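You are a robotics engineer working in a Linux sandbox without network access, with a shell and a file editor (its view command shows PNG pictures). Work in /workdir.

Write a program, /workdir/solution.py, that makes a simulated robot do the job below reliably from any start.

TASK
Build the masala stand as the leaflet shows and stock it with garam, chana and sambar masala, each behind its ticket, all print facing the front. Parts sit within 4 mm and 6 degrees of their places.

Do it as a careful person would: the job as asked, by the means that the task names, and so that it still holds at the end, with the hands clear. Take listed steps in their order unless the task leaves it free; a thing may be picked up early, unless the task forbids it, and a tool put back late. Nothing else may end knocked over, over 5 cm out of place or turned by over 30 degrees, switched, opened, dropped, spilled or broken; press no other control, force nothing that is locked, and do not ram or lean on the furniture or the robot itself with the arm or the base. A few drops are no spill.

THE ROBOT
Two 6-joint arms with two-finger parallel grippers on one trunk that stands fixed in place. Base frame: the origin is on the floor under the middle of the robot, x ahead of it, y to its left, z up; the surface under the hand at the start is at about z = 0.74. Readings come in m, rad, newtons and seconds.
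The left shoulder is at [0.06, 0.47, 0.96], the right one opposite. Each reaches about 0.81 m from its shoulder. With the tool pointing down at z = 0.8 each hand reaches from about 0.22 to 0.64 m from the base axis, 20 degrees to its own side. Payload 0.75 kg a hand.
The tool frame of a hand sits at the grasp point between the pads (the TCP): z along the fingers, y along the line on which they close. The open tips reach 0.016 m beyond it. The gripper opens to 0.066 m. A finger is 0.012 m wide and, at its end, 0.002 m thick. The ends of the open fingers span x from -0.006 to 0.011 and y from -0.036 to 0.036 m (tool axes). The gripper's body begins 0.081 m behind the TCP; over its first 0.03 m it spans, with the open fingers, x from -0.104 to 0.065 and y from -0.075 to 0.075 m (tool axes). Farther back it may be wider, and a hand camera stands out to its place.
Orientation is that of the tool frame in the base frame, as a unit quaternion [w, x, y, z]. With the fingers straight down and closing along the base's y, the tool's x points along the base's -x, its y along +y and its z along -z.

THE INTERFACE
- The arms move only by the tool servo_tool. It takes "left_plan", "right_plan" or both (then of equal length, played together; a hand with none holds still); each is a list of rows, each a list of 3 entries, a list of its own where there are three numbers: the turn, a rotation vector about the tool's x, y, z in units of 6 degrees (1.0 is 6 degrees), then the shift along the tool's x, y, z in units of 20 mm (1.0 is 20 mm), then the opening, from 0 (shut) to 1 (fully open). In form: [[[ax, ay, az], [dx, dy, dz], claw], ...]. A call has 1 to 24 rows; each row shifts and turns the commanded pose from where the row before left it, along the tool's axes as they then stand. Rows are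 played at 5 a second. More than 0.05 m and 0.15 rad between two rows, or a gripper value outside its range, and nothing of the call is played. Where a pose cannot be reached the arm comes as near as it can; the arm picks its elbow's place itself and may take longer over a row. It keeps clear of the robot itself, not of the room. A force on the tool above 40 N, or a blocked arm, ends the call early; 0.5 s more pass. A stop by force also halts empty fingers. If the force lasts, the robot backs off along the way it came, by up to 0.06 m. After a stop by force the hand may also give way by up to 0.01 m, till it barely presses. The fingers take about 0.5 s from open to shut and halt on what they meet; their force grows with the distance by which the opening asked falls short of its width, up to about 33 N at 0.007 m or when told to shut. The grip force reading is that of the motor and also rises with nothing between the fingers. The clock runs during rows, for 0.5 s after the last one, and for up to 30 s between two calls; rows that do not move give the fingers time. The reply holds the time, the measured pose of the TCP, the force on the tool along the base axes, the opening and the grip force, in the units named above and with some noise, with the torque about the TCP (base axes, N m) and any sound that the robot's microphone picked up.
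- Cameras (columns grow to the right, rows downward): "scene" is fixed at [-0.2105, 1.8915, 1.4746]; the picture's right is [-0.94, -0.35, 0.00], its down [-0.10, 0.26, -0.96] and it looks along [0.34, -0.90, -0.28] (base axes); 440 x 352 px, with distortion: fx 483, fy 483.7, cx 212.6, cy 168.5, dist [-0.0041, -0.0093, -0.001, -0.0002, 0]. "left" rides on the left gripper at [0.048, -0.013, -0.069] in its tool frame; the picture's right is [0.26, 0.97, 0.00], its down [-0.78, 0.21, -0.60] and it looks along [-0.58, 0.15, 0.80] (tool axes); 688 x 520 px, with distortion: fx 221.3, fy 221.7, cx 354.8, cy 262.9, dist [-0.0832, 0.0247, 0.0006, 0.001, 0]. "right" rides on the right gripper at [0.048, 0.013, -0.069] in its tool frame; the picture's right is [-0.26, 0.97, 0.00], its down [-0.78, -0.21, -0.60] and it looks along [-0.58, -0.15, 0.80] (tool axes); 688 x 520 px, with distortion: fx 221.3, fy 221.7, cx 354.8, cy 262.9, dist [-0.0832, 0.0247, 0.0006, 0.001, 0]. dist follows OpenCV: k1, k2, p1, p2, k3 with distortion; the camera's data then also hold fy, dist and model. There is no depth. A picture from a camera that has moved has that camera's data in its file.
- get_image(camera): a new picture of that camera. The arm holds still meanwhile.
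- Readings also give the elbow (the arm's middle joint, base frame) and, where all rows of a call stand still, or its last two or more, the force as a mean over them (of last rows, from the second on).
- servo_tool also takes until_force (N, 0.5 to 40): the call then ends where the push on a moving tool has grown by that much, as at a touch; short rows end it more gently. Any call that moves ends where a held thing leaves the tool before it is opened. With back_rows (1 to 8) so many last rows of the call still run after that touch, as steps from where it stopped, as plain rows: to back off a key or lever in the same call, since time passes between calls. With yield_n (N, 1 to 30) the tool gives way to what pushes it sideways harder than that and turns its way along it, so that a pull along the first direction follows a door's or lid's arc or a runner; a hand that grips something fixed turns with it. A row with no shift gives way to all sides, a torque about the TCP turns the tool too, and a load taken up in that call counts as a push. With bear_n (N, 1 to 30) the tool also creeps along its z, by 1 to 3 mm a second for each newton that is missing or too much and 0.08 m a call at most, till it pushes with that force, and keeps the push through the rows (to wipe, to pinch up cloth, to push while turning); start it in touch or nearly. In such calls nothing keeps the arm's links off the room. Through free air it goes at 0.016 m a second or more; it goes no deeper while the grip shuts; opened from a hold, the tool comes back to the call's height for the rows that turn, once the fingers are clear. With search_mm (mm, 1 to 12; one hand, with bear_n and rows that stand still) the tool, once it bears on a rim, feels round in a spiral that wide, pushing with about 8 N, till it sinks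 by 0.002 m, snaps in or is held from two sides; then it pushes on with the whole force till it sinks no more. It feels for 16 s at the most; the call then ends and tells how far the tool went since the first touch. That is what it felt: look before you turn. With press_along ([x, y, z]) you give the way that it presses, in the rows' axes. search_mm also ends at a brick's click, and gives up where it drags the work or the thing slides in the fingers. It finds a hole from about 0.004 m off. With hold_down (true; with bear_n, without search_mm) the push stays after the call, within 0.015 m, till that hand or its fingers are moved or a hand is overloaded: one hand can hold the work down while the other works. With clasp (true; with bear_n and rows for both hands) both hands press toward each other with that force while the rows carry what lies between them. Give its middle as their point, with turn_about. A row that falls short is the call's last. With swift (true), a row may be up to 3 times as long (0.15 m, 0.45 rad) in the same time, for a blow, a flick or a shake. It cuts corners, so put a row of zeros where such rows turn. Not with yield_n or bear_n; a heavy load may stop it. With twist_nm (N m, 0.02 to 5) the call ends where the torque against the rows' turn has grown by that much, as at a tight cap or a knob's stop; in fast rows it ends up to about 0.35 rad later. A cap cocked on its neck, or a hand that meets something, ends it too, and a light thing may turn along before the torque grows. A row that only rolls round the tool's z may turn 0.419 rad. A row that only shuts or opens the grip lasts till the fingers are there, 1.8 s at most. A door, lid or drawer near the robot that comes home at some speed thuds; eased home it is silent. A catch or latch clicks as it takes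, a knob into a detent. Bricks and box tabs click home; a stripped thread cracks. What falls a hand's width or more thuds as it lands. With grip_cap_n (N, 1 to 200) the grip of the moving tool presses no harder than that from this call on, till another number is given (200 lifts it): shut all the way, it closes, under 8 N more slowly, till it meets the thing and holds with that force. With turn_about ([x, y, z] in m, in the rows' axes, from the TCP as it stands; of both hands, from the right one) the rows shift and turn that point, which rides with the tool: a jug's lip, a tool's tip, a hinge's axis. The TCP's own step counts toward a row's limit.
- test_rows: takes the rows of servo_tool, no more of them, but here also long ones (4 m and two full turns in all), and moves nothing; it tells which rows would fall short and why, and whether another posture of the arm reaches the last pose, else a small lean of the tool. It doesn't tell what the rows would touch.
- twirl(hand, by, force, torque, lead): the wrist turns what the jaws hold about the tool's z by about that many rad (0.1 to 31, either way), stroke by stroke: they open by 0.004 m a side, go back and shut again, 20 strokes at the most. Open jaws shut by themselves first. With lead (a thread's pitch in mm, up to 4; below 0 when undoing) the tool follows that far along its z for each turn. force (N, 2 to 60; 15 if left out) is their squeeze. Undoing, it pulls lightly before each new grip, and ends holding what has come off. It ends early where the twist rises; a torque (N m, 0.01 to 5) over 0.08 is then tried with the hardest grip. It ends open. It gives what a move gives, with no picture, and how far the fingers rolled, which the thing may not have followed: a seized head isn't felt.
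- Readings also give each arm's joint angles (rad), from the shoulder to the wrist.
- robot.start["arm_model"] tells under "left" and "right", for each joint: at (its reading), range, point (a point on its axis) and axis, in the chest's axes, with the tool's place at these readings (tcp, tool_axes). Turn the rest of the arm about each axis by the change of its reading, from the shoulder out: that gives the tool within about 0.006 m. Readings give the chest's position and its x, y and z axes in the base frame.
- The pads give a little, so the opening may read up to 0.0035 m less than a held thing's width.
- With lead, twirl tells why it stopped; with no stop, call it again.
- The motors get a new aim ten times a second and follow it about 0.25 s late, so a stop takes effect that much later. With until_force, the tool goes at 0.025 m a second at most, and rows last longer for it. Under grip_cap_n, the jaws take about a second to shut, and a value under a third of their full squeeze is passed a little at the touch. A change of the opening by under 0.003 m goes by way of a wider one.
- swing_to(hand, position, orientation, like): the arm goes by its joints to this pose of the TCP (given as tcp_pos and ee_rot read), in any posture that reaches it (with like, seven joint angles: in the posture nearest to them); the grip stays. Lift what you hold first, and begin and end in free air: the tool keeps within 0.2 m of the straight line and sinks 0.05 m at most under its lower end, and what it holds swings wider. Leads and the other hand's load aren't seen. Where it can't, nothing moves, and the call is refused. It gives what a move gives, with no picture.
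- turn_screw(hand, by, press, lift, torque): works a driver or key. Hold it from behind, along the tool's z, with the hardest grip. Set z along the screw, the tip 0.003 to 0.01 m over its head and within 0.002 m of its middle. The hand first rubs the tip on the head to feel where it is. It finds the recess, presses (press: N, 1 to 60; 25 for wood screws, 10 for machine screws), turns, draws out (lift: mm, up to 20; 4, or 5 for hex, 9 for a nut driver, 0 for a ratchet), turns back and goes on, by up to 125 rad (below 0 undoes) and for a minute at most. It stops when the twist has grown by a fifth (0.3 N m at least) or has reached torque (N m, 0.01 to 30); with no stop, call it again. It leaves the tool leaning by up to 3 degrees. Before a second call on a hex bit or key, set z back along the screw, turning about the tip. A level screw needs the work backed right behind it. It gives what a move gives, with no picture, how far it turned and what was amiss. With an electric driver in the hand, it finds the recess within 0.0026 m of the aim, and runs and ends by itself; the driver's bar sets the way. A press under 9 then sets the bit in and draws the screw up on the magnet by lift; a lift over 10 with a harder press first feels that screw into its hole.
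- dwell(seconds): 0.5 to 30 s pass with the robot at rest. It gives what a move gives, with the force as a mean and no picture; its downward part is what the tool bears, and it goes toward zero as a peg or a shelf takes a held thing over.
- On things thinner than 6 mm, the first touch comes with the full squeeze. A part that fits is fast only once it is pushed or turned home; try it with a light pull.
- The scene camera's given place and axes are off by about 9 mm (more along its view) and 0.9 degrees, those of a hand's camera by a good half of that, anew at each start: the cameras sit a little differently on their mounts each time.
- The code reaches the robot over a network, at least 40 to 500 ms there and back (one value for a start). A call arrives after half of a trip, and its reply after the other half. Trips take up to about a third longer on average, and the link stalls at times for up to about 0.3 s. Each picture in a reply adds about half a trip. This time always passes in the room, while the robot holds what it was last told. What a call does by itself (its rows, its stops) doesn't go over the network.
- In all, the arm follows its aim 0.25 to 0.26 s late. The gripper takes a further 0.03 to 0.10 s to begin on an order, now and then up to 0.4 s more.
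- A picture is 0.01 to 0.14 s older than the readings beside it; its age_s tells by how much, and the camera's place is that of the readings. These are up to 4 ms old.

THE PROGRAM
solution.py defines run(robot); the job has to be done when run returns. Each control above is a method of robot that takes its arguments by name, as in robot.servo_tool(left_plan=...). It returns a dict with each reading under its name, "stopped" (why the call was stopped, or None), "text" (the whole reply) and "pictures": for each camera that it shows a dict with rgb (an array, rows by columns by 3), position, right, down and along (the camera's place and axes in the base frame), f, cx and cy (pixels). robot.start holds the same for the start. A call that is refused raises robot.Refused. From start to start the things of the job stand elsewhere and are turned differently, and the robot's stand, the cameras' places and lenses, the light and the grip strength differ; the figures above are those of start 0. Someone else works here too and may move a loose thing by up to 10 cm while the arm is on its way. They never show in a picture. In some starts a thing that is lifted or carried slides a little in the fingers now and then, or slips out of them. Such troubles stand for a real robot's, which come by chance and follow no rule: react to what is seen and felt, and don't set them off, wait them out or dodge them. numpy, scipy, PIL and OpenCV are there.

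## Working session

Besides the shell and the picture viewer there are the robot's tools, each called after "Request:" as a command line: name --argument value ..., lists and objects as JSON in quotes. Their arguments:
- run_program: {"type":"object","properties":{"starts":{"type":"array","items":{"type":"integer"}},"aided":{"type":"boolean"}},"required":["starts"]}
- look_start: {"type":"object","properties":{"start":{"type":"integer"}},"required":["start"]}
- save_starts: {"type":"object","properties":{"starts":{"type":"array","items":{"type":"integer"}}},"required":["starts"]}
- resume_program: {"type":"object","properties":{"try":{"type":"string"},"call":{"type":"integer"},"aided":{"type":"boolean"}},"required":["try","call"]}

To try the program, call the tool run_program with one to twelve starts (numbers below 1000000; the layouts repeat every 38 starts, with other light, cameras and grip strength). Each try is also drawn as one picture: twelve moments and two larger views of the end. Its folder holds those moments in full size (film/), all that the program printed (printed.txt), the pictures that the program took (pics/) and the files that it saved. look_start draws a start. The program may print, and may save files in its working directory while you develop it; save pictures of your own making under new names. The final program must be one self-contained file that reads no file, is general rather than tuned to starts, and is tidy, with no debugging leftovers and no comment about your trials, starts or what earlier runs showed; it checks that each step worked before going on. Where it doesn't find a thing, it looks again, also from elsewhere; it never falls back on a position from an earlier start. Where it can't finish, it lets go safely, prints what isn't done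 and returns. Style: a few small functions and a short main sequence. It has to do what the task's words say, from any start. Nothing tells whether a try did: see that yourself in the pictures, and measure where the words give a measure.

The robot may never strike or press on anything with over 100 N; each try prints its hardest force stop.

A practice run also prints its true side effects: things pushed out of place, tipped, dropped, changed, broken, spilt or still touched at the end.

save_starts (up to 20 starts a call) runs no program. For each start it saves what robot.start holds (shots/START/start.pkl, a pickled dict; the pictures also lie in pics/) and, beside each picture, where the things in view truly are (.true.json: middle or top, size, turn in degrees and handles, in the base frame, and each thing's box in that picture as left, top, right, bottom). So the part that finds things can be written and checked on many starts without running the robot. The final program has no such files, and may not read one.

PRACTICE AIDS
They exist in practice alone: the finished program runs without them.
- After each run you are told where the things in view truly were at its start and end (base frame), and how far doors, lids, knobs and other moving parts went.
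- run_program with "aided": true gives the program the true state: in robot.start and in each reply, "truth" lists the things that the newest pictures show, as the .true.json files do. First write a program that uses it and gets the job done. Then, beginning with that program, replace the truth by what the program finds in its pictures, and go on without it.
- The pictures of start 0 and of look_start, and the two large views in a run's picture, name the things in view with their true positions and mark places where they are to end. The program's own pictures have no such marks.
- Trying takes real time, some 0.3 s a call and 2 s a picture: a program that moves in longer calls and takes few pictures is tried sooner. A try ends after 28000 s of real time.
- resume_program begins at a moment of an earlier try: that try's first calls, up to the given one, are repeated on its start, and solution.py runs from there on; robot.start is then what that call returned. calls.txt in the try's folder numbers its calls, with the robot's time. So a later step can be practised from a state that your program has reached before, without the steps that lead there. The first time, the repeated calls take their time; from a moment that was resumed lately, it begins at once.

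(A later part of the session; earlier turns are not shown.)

View /workdir/v/a.png

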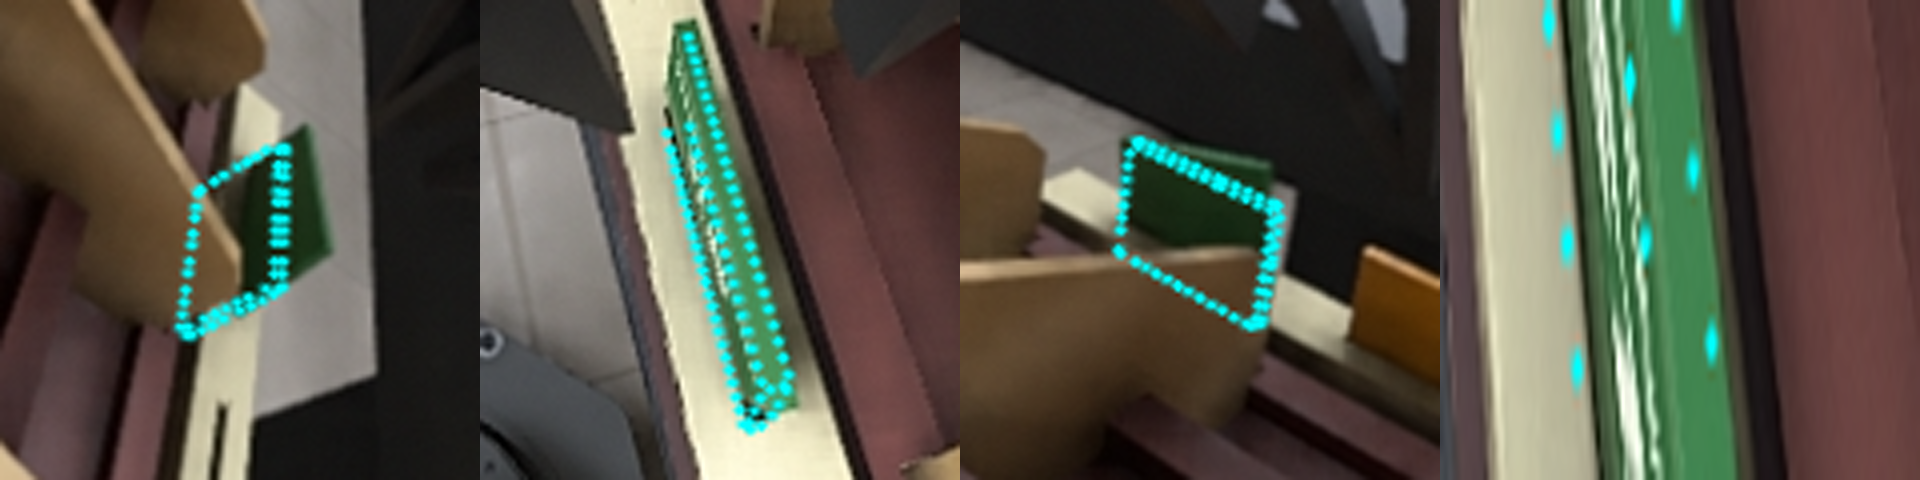

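```bash
cd /workdir; md5sum solution.py; wc -l src/*.py; cat src/k_act.py
```

```text
e7ab5860fbd8c41a3d45c5e31d1ebaa8  solution.py
    99 src/a_geometry.py
   138 src/b_shapes.py
    83 src/c_arm.py
   173 src/d_view.py
   122 src/e_fit.py
   162 src/f_find.py
   140 src/f_trace.py
   196 src/g_hand.py
   223 src/h_room.py
   186 src/i_plan.py
   189 src/j_stand.py
   314 src/k_act.py
   134 src/l_seat.py
   123 src/m_job.py
     6 src/y_dev.py
  2288 total
# ---------------------------------------------------------------- watching

ADRIFT = spread(2.5, 2.5, 0.5, 0.5)
IN_GRIP = np.r_[0.003, 0.0004, 0.003, np.array([0.2, 3, 0.2]) * DEG]
COARSE = (8, 6, 4, 3, 2, 1.5)


def landmarks_for(room, hands, doubtful=None):
    """The resting things near these hands, without one that is in doubt and what rides on it."""
    return [thing for thing in room.resting() if not thing.rides(doubtful)
            and any(np.linalg.norm((thing.pose - hand.pose @ hand.mount)[:3, 3]) < 0.6 for hand in hands)]


def align(room, views, spreads, landmarks):
    """Fits the cameras and the named things to the pictures, while the landmarks stay put."""
    hits = adjust(views, dict.fromkeys(landmarks, FIXED) | spreads, room.scene(), COARSE, ADRIFT)
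    for view in views:
        view.drift, view.slack = view.camera @ inv(view.arm.camera_pose(view.q)), np.zeros(6)
    return hits


def second_guess(room, thing, views, freedom, reach):
    """Keeps the pose of a thing unless a wider search finds one that fits clearly better; returns how well it fits."""
    others = scan(thing, views, room.scene(), reach, reach / 8, np.arange(-24, 25, 3) * DEG, 5)[:2]
    return best_fit(thing, views, room.scene(), [(thing.pose, FIXED, 0.16 / (1 + len(views)) + 0.03)] + [(pose, freedom, 0) for pose in others])


def squared(shape, local):
    """The pose of a part in the hand, once the pads have brought it into their middle."""
    axis = np.abs(local[1, :3]).argmax()
    normal = local[:3, axis] * np.sign(local[1, axis])
    local = PAD @ from_vector(np.r_[0, 0, 0, Rotation.align_vectors([(0, 1, 0)], [normal])[0].as_rotvec()]) @ inv(PAD) @ local
    return shift(y=-apply(local, shape.middle)[1]) @ local


def observe(room, hands, spreads=None, landmarks=None):
    """Takes a picture with each hand, and fits the hands, their loads and the named things to them."""
    views = [hand.look() for hand in hands]
    loads = [hand.held for hand in hands if hand.held]
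    for thing in loads:
        thing.local = squared(thing.shape, thing.local)
    hits = align(room, views, dict.fromkeys(loads, IN_GRIP) | (spreads or {}), landmarks or landmarks_for(room, hands))
    note("observe", views=views, room=room, hits=hits)
    for thing in loads:
        before = thing.local
        fit = second_guess(room, thing, views, IN_GRIP, 0.016)
        if thing.shape is SIGN:
            centre_sign(thing, views, room.scene())
        note("slid", before=before, thing=thing, fit=fit)
    return hits


def leeway(thing):
    """What may have shifted about a part that rests somewhere."""
    if not thing.carrier:
        return {thing: ON_TABLE}
    return {thing: IN_RACK} | leeway(thing.carrier)


def check_place(room, hands, thing):
    """Looks whether a resting part, or what it rests in, is still where it was."""
    lowest, before = thing.lowest, thing.pose
    observe(room, hands, leeway(thing))
    fit = second_guess(room, lowest, [hand.view for hand in hands], ON_TABLE, 0.024)
    note(f"place {thing.name} {fit:.2f}", error=to_vector(inv(before) @ thing.pose))
    if fit < 0.42:
        raise Trouble(f"the {lowest.name} is not where it was", lowest)
    if np.linalg.norm(thing.pose[:3, 3] - before[:3, 3]) > 0.012:
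        raise Trouble(f"the {lowest.name} has shifted")


def look_over(room, thing, doubtful):
    """Pictures of a thing's place from above; things near it that have been nudged are fitted anew."""
    place = np.r_[apply(thing.pose, thing.shape.middle)[:2], TABLE + 0.03]
    views = [view for hand in room.hands if not hand.held for view in views_of(room, hand, place, 10)]
    for other, hits in align(room, views, {}, [other for other in room.resting() if not other.rides(doubtful)]).items():
        if not other.carrier and len(hits) > 100 and gap_from(apply(inv(other.pose), place[None]), other.shape, 1) < 0.15:
            second_guess(room, other, views, ON_TABLE, 0.024)
    return views


def find_again(room, thing):
    """Looks for a thing that has been moved or has fallen."""
    views, before = look_over(room, thing, thing), thing.pose
    stood = not thing.carrier and np.allclose(thing.pose[2, 2:], (1, TABLE), atol=0.001)
    found = stood and thing.name in KINDS and relocate(thing, views, room.things) or thing.shape in PINCHES and trace(thing, views, room.resting())
    note(f"relocated {thing.name} {found} on {thing.carrier and thing.carrier.name} tilt {np.arccos(thing.pose[2, 2].clip(-1, 1)) / DEG:.0f}", error=to_vector(inv(before) @ thing.pose), views_all=views)
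    if not found:
        raise Trouble(f"the {thing.name} is not to be seen", thing)
    if stood and thing.shape in PRINTS and thing.pose[2, 2] > 0.9:
        read_print(room, thing, views)


def send_witness(room, hand, lowest):
    """Sends the other hand to where its camera sees the held part go down to this pose."""
    thing, other = hand.held, room.other(hand)
    low = Thing(thing.name, thing.shape, shift(z=0.01) @ lowest)
    later = [Thing("hand", *solid) for solid in hand.solids(hand.solve(low.pose @ thing.grasp), hand.width)]
    scene = [each for each in room.things if each is not thing] + later
    around = Obstacles(room.fixtures + room.things + later + hand.body())
    score, q = vantage(other, low, scene, around, lambda *sight: min(clearness(*sight), 2.5))
    note(f"witness {score:.2f}")
    if q is not other.q:
        room.travel(other, q)


# ---------------------------------------------------------------- handling parts

HAND_ROOM = Shape(brick(170, 170, 1))


def firmest(thing):
    """The hardest that a part may be squeezed, by one hand or by both together."""
    return 26 if thing.shape is BOX else FULL_SQUEEZE


def take(hand, thing, squeeze):
    """Shuts the fingers on a part, which they bring into their middle."""
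    hand.grip(0, squeeze)
    local = inv(hand.pose) @ thing.pose
    if abs(hand.width + 0.001 - span(thing.shape, inv(local))) > 0.003:
        raise Trouble(f"the fingers did not close on the {thing.name} (opening {hand.width / MM:.0f} mm)", thing)
    thing.carrier, thing.local, hand.held = hand, squared(thing.shape, local), thing


def climb(room, hand, tool, load, least):
    """How far above this tool pose the hand gets its load clear of what is around, as far as it can reach up."""
    around = room.obstacles(hand, [load[0]], alone=True)
    rise = least
    while rise < 0.16 and not around.clear([(load[0].shape, shift(z=rise) @ tool @ load[1])], 0.025) \
            and np.isfinite(hand.strain(shift(z=rise + 0.01) @ tool, 0.5)):
        rise += 0.01
    return rise


def reach_for(room, hand, thing, grasp, opening):
    """Brings the open fingers around a resting part."""
    hand.grip(opening)
    room.travel(hand, hand.solve(thing.pose @ grasp @ BACK_OFF))
    check_place(room, [hand], thing)
    for back in (0.03, 0.022, 0):
        hand.glide(thing.pose @ grasp @ shift(z=-back), 0.008)
    check_place(room, [hand], thing)
    if np.linalg.norm((inv(thing.pose @ grasp) @ hand.pose)[:3, 3]) > 0.002:
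        hand.glide(thing.pose @ grasp)
    note("at grasp", error=to_vector(inv(thing.pose @ grasp) @ hand.pose))


def ease_out(hand, rack):
    """Draws a ticket out of its slot, swaying it and leaning it toward the rack's middle so that it does not jam."""
    start = hand.held.pose
    lean = -(inv(start) @ rack.pose)[1, 3] / 0.04 / 0.095
    poses = [start @ shift(0, 0.0015 * (-1) ** (k // 2), z) @ turn(0, lean * (z + 0.003)) for k, z in enumerate(np.linspace(0, 0.014, 12))]
    hand.follow(hand.solve(inv(hand.drift) @ np.array(poses) @ hand.held.grasp), free=False)


def came_along(room, hand, rack, hung):
    """Whether wood shows in place of the table just where the rack would be if it hung on the held part."""
    observe(room, [hand], landmarks=landmarks_for(room, [hand], rack))
    view, line = hand.view, np.linspace(-0.9, 0.9, 15)
    eye = view.camera[:3, 3]
    rays = apply(hand.held.pose @ hung, block(line, line, [1]) / MM * rack.shape.high) - eye
    ground = eye + rays * (TABLE - eye[2]) / rays[:, 2:].clip(None, -0.01)
    wood = sample(view.coloured("wood"), view.project(ground))[view.visible(ground, room.scene())]
    note(f"rack {wood.sum() / (len(wood) + 10):.2f} {len(wood)}")
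    return wood.sum() > 0.36 * (len(wood) + 10)


def pick(room, hand, thing, station, grasp):
    """Takes up a resting part. If its rack comes along, both are put back."""
    opening, rack = station.access(hand, grasp).opening, thing.carrier
    reach_for(room, hand, thing, grasp, opening)
    if abs(grasp[1, 2]) > 0.5:
        hand.glide(shift(z=-0.011 if thing.shape is TICKET else -0.003) @ thing.pose @ grasp, 0.003, free=False)
    thing.homes.append(copy.copy(thing))
    take(hand, thing, firmest(thing))
    low, rise = hand.pose, climb(room, hand, hand.pose, (thing, thing.local), station.rise)
    hung = rack and inv(thing.pose) @ rack.pose
    racked = rack and rack.name in RACKED and hung[2, 2] > 0.9
    if racked and thing.shape is TICKET:
        ease_out(hand, rack)
    hand.glide(shift(z=rise) @ low)
    if racked and came_along(room, hand, rack, hung):
        hand.glide(shift(z=0.002) @ low, 0.005, free=False)
        let_go(hand, opening, rack)
        thing.local = thing.homes[-1].local
        raise Trouble(f"the {rack.name} came along", rack)


def swing(room, box, hand, grasp, way):
    """Pinches one end of a box lightly, and slides it round on the table."""
    reach_for(room, hand, box, grasp, FULL_WIDTH)
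    hand.grip(0, 10)
    note("hooked", error=to_vector(inv(box.pose @ grasp) @ hand.pose))
    hand.follow(hand.solve(inv(hand.drift) @ box.pose @ way[1:] @ grasp), free=False)
    note("swung", error=to_vector(inv(box.pose @ way[-1] @ grasp) @ hand.pose))
    box.local = box.pose @ way[-1]
    hand.grip(FULL_WIDTH)
    hand.glide(hand.pose @ BACK_OFF)
    find_again(room, box)


def carry(room, hand, station):
    thing = hand.held
    tool = station.pose @ thing.grasp
    room.travel(hand, hand.solve(shift(z=climb(room, hand, tool, (thing, thing.local), station.rise)) @ tool))


def let_go(hand, opening, carrier):
    thing = hand.held
    thing.put(thing.pose, carrier)
    hand.held = None
    hand.grip(opening)
    hand.glide(hand.pose @ BACK_OFF)


def set_down(room, hand, station):
    """Stands the held part on the table."""
    thing = hand.held
    opening = station.access(hand, thing.grasp, least=0.001).opening
    carry(room, hand, station)
    observe(room, [hand])
    hand.glide(shift(z=0.015) @ station.pose @ thing.grasp)
    hand.glide(shift(z=-0.004) @ station.pose @ thing.grasp, 0.005, free=False)
    note("down", error=to_vector(inv(station.pose) @ thing.pose))
    let_go(hand, opening, None)
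    thing.local = planar(*place_of(thing.pose))
    observe(room, [hand], leeway(thing))
    note("set", error=to_vector(inv(station.pose) @ thing.pose))


def hand_over(room, giver, grasp):
    """Passes the held part to the other hand, which takes it in this grasp."""
    thing, taker = giver.held, room.other(giver)
    pose = meeting(room, thing, {giver: thing.grasp, taker: grasp})
    room.travel(giver, giver.solve(pose @ thing.grasp))
    observe(room, [giver])
    taker.grip(span(thing.shape, grasp) + 0.024)
    room.travel(taker, taker.solve(thing.pose @ grasp @ BACK_OFF))
    for last in (BACK_OFF, np.eye(4), np.eye(4)):
        taker.glide(thing.pose @ grasp @ last)
        observe(room, [taker], landmarks=[thing])
        note("meet", error=to_vector(inv(thing.pose @ grasp @ last) @ taker.pose))
    giver.grip(0, firmest(thing) / 2)
    take(taker, thing, firmest(thing) / 2)
    giver.held = None
    giver.grip(giver.width + 0.025)
    taker.grip(0, firmest(thing))
    giver.glide(giver.pose @ BACK_OFF)


def bring(room, things, stations, loose=()):
    """Gets one of these parts into a hand that can set it on one of its stations, moving loose parts if need be; returns hand and station."""
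    for _ in range(12):
        held = [thing for thing in things if thing.carrier in room.hands]
        best = cheapest(plan(room, thing, stations(thing), () if held else loose) for thing in held or things)
        note(f"plan {best.cost:.1f} " + best.thing.name + " " + "".join(hand.name[0] for hand, _ in best.chain) + "".join(" !" + thing.name for thing in best.blockers), chain=best.chain)
        if not best.chain and not held:
            best = cheapest([best] + [plan_swing(room, thing, loose) for thing in things if thing.shape is BOX and not thing.carrier])
        if best.blockers:
            zones = [(HAND_ROOM, planar(*apply(tool, (0, 0, -back))[:2], 0)) for tool in best.tools for back in (0, 0.12, 0.24)]
            persist(room, park, best.blockers[0], zones)
        elif isinstance(best, Swing):
            swing(room, best.thing, best.hand, best.grasp, best.way)
        elif best.source:
            pick(room, best.chain[0][0], best.thing, best.source, best.chain[0][1])
        elif len(best.chain) > 1:
            hand_over(room, best.chain[0][0], best.chain[1][1])
        elif best.chain:
            return best.chain[0][0], best.target
        elif held and loose:
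            park(room, held[0])
        else:
            break
    raise Stuck(f"no way is found to bring the {things[0].name}")


def park(room, thing, zones=(), loose=(), place=None):
    """Stands a part aside, off the zones, till it is due on the base at this place."""
    place = place_of(room.base.pose) if place is None else place
    set_down(room, *bring(room, [thing], lambda _: parking(room, thing, list(zones), place), loose))


def pull(room, hand, wall, grasp, way):
    """Pinches a wall of the base and slides the base along the way, for as long as the grip holds and nothing is in the way."""
    base, opening, lag = room.base, wall[3] * MM + 0.02, np.zeros(3)
    hand.grip(opening)
    room.travel(hand, hand.solve(shift(z=0.05) @ base.pose @ grasp))
    check_place(room, [hand], base)
    hand.glide(shift(z=0.012) @ base.pose @ grasp)
    check_place(room, [hand], base)
    hand.glide(shift(z=-0.004) @ base.pose @ grasp, 0.004, free=False)
    hand.grip(0)
    for last, place in zip([place_of(base.pose), *way], [*way, way[-1]]):
        goal, start, before = planar(*place) @ grasp, hand.pose, base.pose
        places = np.array([place_of(before), place_of(planar(*place) @ inv(planar(*last)) @ before)])
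        gaps = [base_gap(places, thing) for thing in room.things if thing is not base and not thing.carrier]
        if any(then < min(0, now - 0.001) for now, then in gaps):
            note("in the way")
            break
        stopped = hand.glide(shift(*lag) @ shift(z=-0.003) @ goal, 0.006, free=False)
        base.local = planar(*place_of(hand.pose @ inv(start) @ before))
        observe(room, [hand], leeway(base))
        second_guess(room, base, [hand.view], ON_TABLE, 0.024)
        lag = (lag + 0.5 * (goal - base.pose @ grasp)[:3, 3] * (1, 1, 0)).clip(-0.025, 0.025)
        note("pulled", error=to_vector(inv(planar(*place)) @ base.pose))
        if stopped or hand.width < 0.006 or np.linalg.norm((hand.pose - base.pose @ grasp)[:2, 3]) > 0.015:
            break
    hand.glide(hand.pose, free=False)
    hand.grip(opening)
    hand.glide(shift(z=0.05) @ hand.pose)
    find_again(room, base)
```

```bash
cd /workdir; cat src/l_seat.py src/m_job.py src/e_fit.py; cat pseudo.py; cat final.py | head -80
```

```text
# ---------------------------------------------------------------- seating parts

def sweep(hand, goal, height, size):
    """Lowers the held part from this height to its goal, swaying it so that it finds its way in."""
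    phase = np.arange(1, 23) / 22 * 2 * np.pi
    sways = size * np.c_[0.8 * np.sin(phase), np.sin(3 * phase)]
    poses = [goal @ shift(x, y, z) @ hand.held.grasp for (x, y), z in zip(sways, np.interp(phase, (0, 1, 5), (height, height, 0)))]
    hand.follow(hand.solve(inv(hand.drift) @ np.array(poses)), free=False)


def foot_moves(shape, pose):
    """How far this pose moves each corner of a part's underside."""
    feet = shape.corners[shape.corners[:, 2] < 0.003] * (1, 1, 0)
    return apply(pose, feet) - feet


def watch_seat(room, seat):
    observe(room, room.hands, {seat.bearer.part: spread(0.5, 0, 0, 0.2)} if seat.bearer else {}, room.base.group(room.things))


def hover(room, hand, seat):
    """Holds the part just over its seat, as exactly as the pictures tell."""
    thing = hand.held
    goal = lambda: seat.goal(room.base, thing.pose) @ shift(x=seat.aside + seat.lead)
    for _ in range(3):
        for height in (seat.depth + 0.013, seat.depth + 0.007):
            hand.glide(goal() @ shift(z=height) @ thing.grasp, 0.004)
        watch_seat(room, seat)
        error = inv(goal()) @ thing.pose
        note("hover", error=to_vector(error))
        if np.abs(foot_moves(thing.shape, error)[:, :2]).max() < 0.0019 and np.abs(to_vector(error)[3:]).max() < 1.5 * DEG:
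            return


def sink(room, hand, seat, floor, unloaded):
    """Lowers the held part to this height over its seat in short steps, swaying it where it catches; returns whether it got there.

    A part has caught when the upward force exceeds the unloaded one. Without that, slow headway is the arm's friction."""
    thing, catches, bias = hand.held, 0, np.zeros(3)
    error = lambda: inv(seat.goal(room.base, thing.pose)) @ thing.pose
    offset, highest = lambda: to_vector(error()), lambda: foot_moves(thing.shape, error())[:, 2].max()
    for _ in range(24):
        height, top = offset()[2], highest()
        sideways = (seat.aside + seat.lead) * (height > seat.depth - 0.008) + bool(catches) * np.clip(offset()[4] / 20, -0.0015, 0.0015)
        target = np.array([sideways, 0, max(height - (0.006 if catches else 0.009), floor - (0.001 if floor else 0.003))])
        goal = seat.goal(room.base, thing.pose) @ shift(*target - bias)
        if catches:
            sweep(hand, goal, top + 0.003 - target[2] + bias[2], (0.002 + 0.0005 * catches) * (-1) ** catches)
        else:
            hand.glide(goal @ thing.grasp, 0.003, free=False)
        note("sweep" if catches else "down", error=offset(), bias=bias)
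        pressed, slow, miss = hand.force[2] - unloaded > 5.5, offset()[2] > height - 0.003, offset()[:3] - target
        bias = (bias + 0.5 * (miss - miss.clip(-0.001, 0.001))).clip(-0.004, (0.004, 0.004, bias[2] / 2 if pressed else 0.01))
        nears_front_rim = seat.shape is DIVIDER and height > 0.033 > offset()[2]
        if pressed or slow or nears_front_rim or offset()[2] < floor + 0.002:
            watch_seat(room, seat)
            note("stuck" if pressed or slow else "there", error=offset())
            if offset()[2] < floor + (0.0045 if pressed or not floor else 0.003) and highest() < seat.depth - 0.002:
                return True
        catches = catches + 1 if pressed or catches and highest() > top - 0.003 else 0
        if catches > 4 or abs(offset()[4]) > 6 * DEG:
            break
    seat.aside = np.clip(seat.aside + 0.0015 * np.sign(offset()[4]), -0.003, 0.003)
    return False


def lower(room, hand, seat):
    """Lowers the held part into its seat, or else lifts it out again."""
    high, unloaded = hand.pose, hand.force[2]
    if not all(sink(room, hand, seat, floor, unloaded) for floor in [seat.depth - 0.012] * (seat.shape is BOX) + [seat.drop]):
        hand.glide(shift(z=high[2, 3] + seat.rise - seat.depth - hand.pose[2, 3]) @ hand.pose)
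        raise Trouble(f"the {hand.held.name} does not go in")


def sits(room, seat, thing):
    middle = shift(*thing.shape.middle)
    error = to_vector(inv(seat.goal(room.base, thing.pose) @ middle) @ thing.pose @ middle)
    note("sits", error=error)
    return np.linalg.norm(error[:3]) < 0.0038 and np.linalg.norm(error[3:]) < 5.5 * DEG


def check_seated(room, seat, thing):
    """Looks where a part that was let go has come to rest."""
    observe(room, room.hands, landmarks=[other for other in room.base.group(room.things) if other is not thing])
    goal = seat.goal(room.base, thing.pose)
    trials = [(goal, spread(1.5, 0, 0, 1), 0.1), (goal, spread(1.5, 0, 3, 1), 0.05), (goal, LOOSE, 0), (thing.pose, LOOSE, 0)]
    fit = best_fit(thing, [hand.view for hand in room.hands], room.scene(), trials)
    note(f"left {fit:.2f}", error=to_vector(inv(goal) @ thing.pose))
    if fit < 0.4 or not sits(room, seat, thing):
        raise Trouble(f"the {thing.name} does not sit in its place", thing)


def insert(room, seat, things):
    """Brings one of the parts to the seat and sets it in."""
    hand, station = bring(room, things, lambda thing: seat.stations(room, thing), room.loose())
    thing = hand.held
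    carry(room, hand, station)
    thing.homes.append(Thing(thing.name, thing.shape, inv(room.base.pose) @ station.pose, room.base))
    send_witness(room, hand, station.pose)
    check_place(room, room.hands, room.base)
    note("above", error=to_vector(inv(seat.goal(room.base, thing.pose)) @ thing.pose))
    note(f"facing {facing(thing, [each.view for each in room.hands], room.scene()) if thing.shape in PRINTS else 0:.1f}")
    if thing.shape is BOX and facing(thing, [each.view for each in room.hands], room.scene()) < -2:
        thing.local = thing.local @ turn(2, np.pi)
        raise Trouble(f"the {thing.name} shows its back")
    hover(room, hand, seat)
    access = station.access(hand, thing.grasp, least=0)
    if np.isinf(access.cost):
        raise Trouble(f"the {thing.name} has slid too far in the fingers")
    lower(room, hand, seat)
    let_go(hand, access.opening, room.base)
    check_seated(room, seat, thing)
    return thing


def fill(room, seat):
    """Sees to it that a part sits in the seat. One that already lies on the stand goes first."""
    taken = [other.part for step in room.steps for other in step]
    spare = [thing for thing in room.named(seat.name) if thing not in taken]
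    astray = [thing for thing in spare if thing.carrier is room.base]
    seat.part = next((thing for thing in astray if sits(room, seat, thing)), None) or insert(room, seat, astray or spare)


def inspect(room):
    """Looks the whole stand over, and counts as empty each seat whose part is no longer in it."""
    views = look_over(room, room.base, None)
    hits = align(room, views, {}, room.base.group(room.things))
    note("inspect " + " ".join(f"{thing.name[:3]}:{share(hit):.2f}/{len(hit)}" for thing, hit in hits.items()), views_all=views)
    for seat in itertools.chain(*room.steps):
        if share(hits[seat.part]) < 0.4 and len(hits[seat.part]) > 60:
            if trace(seat.part, views, room.resting()) and not sits(room, seat, seat.part):
                seat.part = None


# ---------------------------------------------------------------- the job

def recover(room, thing):
    """Draws empty hands back from what they are near, and looks for a thing that has gone astray."""
    for hand in room.hands:
        if not hand.held and not room.obstacles(hand).clear(hand.solids(hand.q, hand.width), 0.02):
            if hand.opening == 0 and hand.width > 0.002:
                hand.grip(hand.width + 0.015)
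            hand.glide(hand.pose @ BACK_OFF)
    if thing and thing.carrier not in room.hands:
        find_again(room, thing)


def persist(room, step, *arguments):
    """Does a step, and starts it over after a fresh look when something goes wrong."""
    trouble = None
    for _ in range(8):
        try:
            if trouble:
                recover(room, trouble.thing)
            return step(room, *arguments)
        except Trouble as newest:
            note("TROUBLE " + str(newest))
            trouble = newest
    raise Stuck(trouble)


def attempt(room, step, *arguments):
    """Does a step if it can be done; otherwise frees the hands and returns why not."""
    try:
        persist(room, step, *arguments)
    except Stuck as reason:
        note("TROUBLE STUCK " + str(reason))
        free_hands(room)
        return reason


def free_hands(room):
    """Stands aside what the hands still hold, or at least lays it down."""
    for hand in room.hands:
        try:
            if hand.held:
                persist(room, park, hand.held)
        except Stuck:
            if hand.held:
                persist(room, lay_down, hand)


def lay_down(room, hand):
    """Lowers the held part onto whatever is below it."""
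    if thing := hand.held:
        hand.glide(shift(z=TABLE - bounds(thing.shape, thing.pose)[0][2]) @ hand.pose, free=False, until_force=10)
        let_go(hand, hand.width + 0.015, None)
        raise Trouble(f"the {thing.name} was laid down", thing)


def place_base(room):
    """Draws the base to where the arms reach all its seats, clearing its way first. With each pull it asks for less."""
    for excess in (0.015, 0.028, 0.033, 0.037, 0.041, 0.045):
        choice = stretch_at(room, place_of(room.base.pose)) > EASY_REACH + excess and choose_pull(room)
        note(f"stretch {stretch_at(room, place_of(room.base.pose))[0]:.3f}")
        if not choice:
            return
        hand, wall, grasp, way, loose = choice
        note(f"pull {hand.name} {wall} to {way[-1].round(3).tolist()} {stretch_at(room, way[-1])[0]:.3f} {[thing.name for thing in loose]}")
        for thing in loose:
            persist(room, park, thing, [(BASE, planar(*place)) for place in way[::-3]], (), way[-1])
        pull(room, hand, wall, grasp, way)


def prepare(room):
    """Brings the base within reach, and stands nearer those boxes that could not be fetched past the stocked stand."""
    attempt(room, place_base)
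    for box in [thing for thing in room.loose() if thing.shape is BOX]:
        later, goals = foresee(room, box, place_of(room.base.pose))
        if not plan(later, box, goals).chain and not plan_swing(later, box).hand:
            note("gather")
            attempt(room, park, box, (), room.loose())


def do_step(room, step):
    """Fills the seats of one step, the farthest first; returns why some are still empty."""
    reasons = []
    for seat in sorted(step, key=lambda seat: -farthest(room, seat, place_of(room.base.pose)[None])[0]):
        if not seat.part:
            note("seat", seat=seat)
            reasons.append(attempt(room, fill, seat))
    return any(reasons) and max(reasons, key=bool)


def build(room):
    """Does the leaflet's steps in order. A step that fails is tried once more after making room for it."""
    for step in room.steps:
        if do_step(room, step):
            prepare(room)
            if reason := do_step(room, step):
                raise reason


def withdraw(room):
    try:
        free_hands(room)
        for hand in room.hands:
            persist(room, Room.rest, hand)
    except (Stuck, room.hands[0].robot.Refused) as reason:
        print(f"The hands are not clear: {reason}.")


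def run(robot):
    room = Room(robot)
    note("start", room=room)
    try:
        persist(room, survey)
        prepare(room)
        build(room)
        persist(room, inspect)
        build(room)
    except (Stuck, robot.Refused) as reason:
        missing = [seat.name for step in room.steps for seat in step if not seat.part]
        print(f"Stopped because {reason}. Not in place: {', '.join(missing)}.")
    withdraw(room)


# ---------------------------------------------------------------- fitting shapes to pictures

def spread(along, height, tip, yaw):
    """How far something may be off, in mm and degrees, along and about its own axes."""
    return np.array([along * MM, along * MM, height * MM, tip * DEG, tip * DEG, yaw * DEG]) + 1e-7


FIXED, STEADY, ON_TABLE = spread(0, 0, 0, 0), spread(0.4, 0.4, 0.07, 0.07), spread(10, 0, 0, 10)
IN_RACK, LOOSE = spread(0.5, 0.1, 0.7, 0.5), spread(3, 3, 3, 3)


def camera_rates(view):
    """How the view's camera moves with each of its arm's errors."""
    arm = view.arm
    back = inv(arm.camera_pose(view.q))
    steps = np.eye(len(arm.errors)) * 1e-6
    return np.array([to_vector(arm.camera_pose(view.q, arm.errors + step) @ back) for step in steps]).T / 1e-6


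def adjust(views, spreads, scene=(), radii=(4, 3, 2, 1.5), slack=STEADY, arms=()):
    """Moves things, cameras and the errors of the named arms until the edges agree with the pictures.

    spreads names the things to fit. Returns for each, at each of its visible edge points, whether an edge is there."""
    things, scene = list(spreads), {*spreads, *scene}
    widths = [*spreads.values()] + [slack] * len(views) + [ERROR_SPREAD] * len(arms)
    scale = np.concatenate(widths)
    column = dict(zip([*things, *views, *arms], np.split(np.arange(len(scale)), np.cumsum([len(w) for w in widths]))))
    state = np.concatenate([np.zeros(6 * len(things))] + [view.slack for view in views] + [arm.errors for arm in arms])
    present = {view.arm: view for view in views if view.q is view.arm.q}

    def motion(item):
        """How a thing or a view's camera moves with the unknowns."""
        rates, item = np.zeros((6, len(scale))), present.get(item, item)
        if item in column:
            rates[:, column[item]] = twist_map(item.camera if item in views else item.pose @ item.pivot)
        if item in views and item.arm in arms:
            rates[:, column[item.arm]] = camera_rates(item)
        return rates + motion(item.carrier) if isinstance(item, Thing) else rates

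    for radius in radii:
        terms, hits = [], {thing: [] for thing in things}
        for view in views:
            own = motion(view)
            for thing in things:
                points, ways = view.edge_points(thing, scene)
                if len(points):
                    rows, offsets, found = view.match(points, ways, radius)
                    hits[thing] += list(found & (np.abs(offsets) < 0.8))
                    terms.append((motion(thing) - own, rows[found], offsets[found]))
        step = np.zeros(len(scale))
        for softness in (radius, radius / 2, radius / 4):
            matrix, target = np.diag(scale ** -2), -state * scale ** -2
            for rates, rows, offsets in terms:
                weighted = rows.T / (1 + ((offsets - rows @ (rates @ step)) / softness) ** 2)
                matrix += rates.T @ (weighted @ rows) @ rates
                target += rates.T @ (weighted @ offsets)
            step = scale * np.linalg.solve(matrix * np.outer(scale, scale), scale * target)
        state = state + step
        for thing in things:
            thing.local = thing.local @ thing.pivot @ from_vector(step[column[thing]]) @ inv(thing.pivot)
        for arm in arms:
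            arm.errors = state[column[arm]]
        for view in views:
            view.slack = state[column[view]]
            view.place()
        for arm, view in present.items():
            arm.drift = view.camera @ inv(arm.camera_pose(view.q))
    return hits


def share(hits):
    return sum(hits) / (len(hits) + 5)


def scan(thing, views, scene, reach, step, turns, tolerance):
    """Slides and turns a thing, with what rides on it, over the table or in the grip; returns its best pose at each turn, best first."""
    start, results = thing.pose, []
    plane = start @ thing.pivot @ turn(0, np.pi / 2 * isinstance(thing.carrier, Arm))
    line = np.arange(-reach, reach + step / 2, step)
    moves = np.array([(x, y, 0) for x in line for y in line]) @ plane[:3, :3].T
    group = thing.group(scene)
    for angle in turns:
        thing.put(plane @ turn(2, angle) @ inv(plane) @ start, thing.carrier)
        total, count = np.zeros(len(moves)), 10
        for view, member in itertools.product(views, group):
            points, ways = view.edge_points(member, {*scene, *group}, spacing=10)
            if len(points):
                along = view.project(points + 1e-4 * ways) - view.project(points)
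                way = np.round(np.arctan2(along[:, 1], along[:, 0]) / np.pi * 8).astype(int) % 8
                u, v = np.moveaxis(view.project(points + moves[:, None]).round().astype(int), -1, 0)
                u, v = u.clip(0, view.free.shape[1] - 1), v.clip(0, view.free.shape[0] - 1)
                near = 1 - np.minimum(view.edge_distance[way, v, u] / np.float32(4 * tolerance), 1)
                total += np.where(view.free[v, u], near, 0.25).sum(1)
                count += len(points)
        results.append((total.max() / count, shift(*moves[total.argmax()]) @ thing.pose))
    thing.put(start, thing.carrier)
    return [pose for _, pose in sorted(results, key=lambda result: -result[0])]


def best_fit(thing, views, scene, trials):
    """Fits a thing from each trial (pose, spread, head start) with the cameras held, and keeps the best; returns its share."""
    fits = []
    for pose, freedom, bonus in trials:
        thing.put(pose, thing.carrier)
        hits = adjust(views, dict.fromkeys(thing.group(scene), FIXED) | {thing: freedom}, scene, (4, 3, 2, 1.5), FIXED)
        fit = share(sum(hits.values(), []))
        fits.append((fit + bonus, fit, thing.local))
    _, fit, thing.local = max(fits, key=lambda option: option[0])
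    return fit


def lock_on(base, view, turns):
    """Finds the base near its pose in a view whose camera may be far off; returns how well, and where it shows."""
    best = 0, base.pose
    for pose in scan(base, [view], [], 0.048, 0.004, turns, 7)[:6]:
        trial = Thing(base.name, base.shape, pose)
        hits = adjust([view], {trial: spread(20, 15, 3, 6)}, [], (8, 7, 6, 5, 4, 3, 2, 2), FIXED)[trial]
        if share(hits) > best[0] and len(hits) > 150:
            best = share(hits), trial.pose
    return best


"""views of a run without logs"""
from replay import *
class Pics:
    def __init__(s,run):
        calls=[l.split() for l in open(f'/workdir/runs/{run}/calls.txt')];G=[int(c[0]) for c in calls if c[3]=='get_image']
        files=[f for f in sorted(glob.glob(f'/workdir/runs/{run}/pics/*.json'),key=lambda f:int(os.path.basename(f).split('_')[0])) if '/000_' not in f]
        s.files=dict(zip(G,files));s.room=room=Log('036_start239').room(420)
        room.things=[room.base]
        for h in room.hands:
            h.errors=np.zeros(len(ERROR_SPREAD));h.drift=np.eye(4)
            ns=[n for n in G if h.name in s.files[n]][:2];views=[s.view(n,w) for n,w in zip(ns,(.066,.02))]
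            h.mount,fit=fit_mount(h,views);h.white=np.float32(np.median(views[0].rgb[20:150].reshape(-1,3),0))
    def view(s,n,width):
        d=json.load(open(s.files[n]));d['rgb']=np.array(Image.open(s.files[n][:-4]+'png').convert('RGB'))
        h=s.room.hands['right' in s.files[n]];v=View(h,d,width);h.q,h.width,h.view=v.q,width,v;h.drift=np.eye(4);return v
    def lock(s,v,spread_=9):
        base=s.room.base;fit,shown=lock_on(base,v,np.arange(-spread_,spread_+1,3)*DEG)
        v.drift=base.pose@inv(shown)@v.drift;v.place();v.arm.drift=v.drift;return fit
"""src -> tidy single file (final_solution.py)"""
import glob,re,ast,collections
s=''.join(open(f).read().rstrip('\n')+'\n\n\n' for f in sorted(glob.glob('/workdir/src/[a-x]_*.py'))).rstrip('\n')+'\n'
s=re.sub(r'^ +note\(.*\n','',s,flags=re.M)
def sub(a,b):
    global s
    assert s.count(a)==1,(a,s.count(a));s=s.replace(a,b)
sub('    hits = align(room, views, dict.fromkeys(loads','    align(room, views, dict.fromkeys(loads')
sub('''        before = thing.local
        fit = second_guess(room, thing, views, IN_GRIP, 0.016)
''','''        second_guess(room, thing, views, IN_GRIP, 0.016)
''')
sub('''            centre_sign(thing, views, room.scene())
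    return hits
''','''            centre_sign(thing, views, room.scene())
''')
sub('views, before = look_over(room, thing, thing), thing.pose','views = look_over(room, thing, thing)')
sub('score, q = vantage(other','_, q = vantage(other')
open('/workdir/final_solution.py','w').write(s)
tree=ast.parse(s)
used=collections.Counter([n.id for n in ast.walk(tree) if isinstance(n,ast.Name) and isinstance(n.ctx,ast.Load)]+[n.attr for n in ast.walk(tree) if isinstance(n,ast.Attribute) and isinstance(n.ctx,ast.Load)])
for f in ast.walk(tree):
    if isinstance(f,(ast.FunctionDef,ast.ClassDef)) and not used[f.name] and f.name not in('run','__init__'): print('unused def',f.name)
    if isinstance(f,ast.Attribute) and isinstance(f.ctx,ast.Store) and not used[f.attr]: print('unused attr',f.attr)
    if isinstance(f,ast.FunctionDef):
        load={n.id for n in ast.walk(f) if isinstance(n,ast.Name) and isinstance(n.ctx,ast.Load)}
        un=({n.id for n in ast.walk(f) if isinstance(n,ast.Name) and isinstance(n.ctx,ast.Store)}|{a.arg for a in f.args.args})-load-{'_'}
        if un: print('unused in',f.name,un)
for n in tree.body:
    if isinstance(n,ast.Assign):
        for m in ast.walk(n.targets[0]):
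            if isinstance(m,ast.Name) and not used[m.id]: print('unused global',m.id)
    if isinstance(n,(ast.Import,ast.ImportFrom)):
        for a in n.names:
            if not used[a.asname or a.name]: print('unused import',a.name)
print(s.count('\n'),'lines; note:',s.count('note('),'long:',[i+1 for i,l in enumerate(s.split('\n')) if len(l)>150])
```

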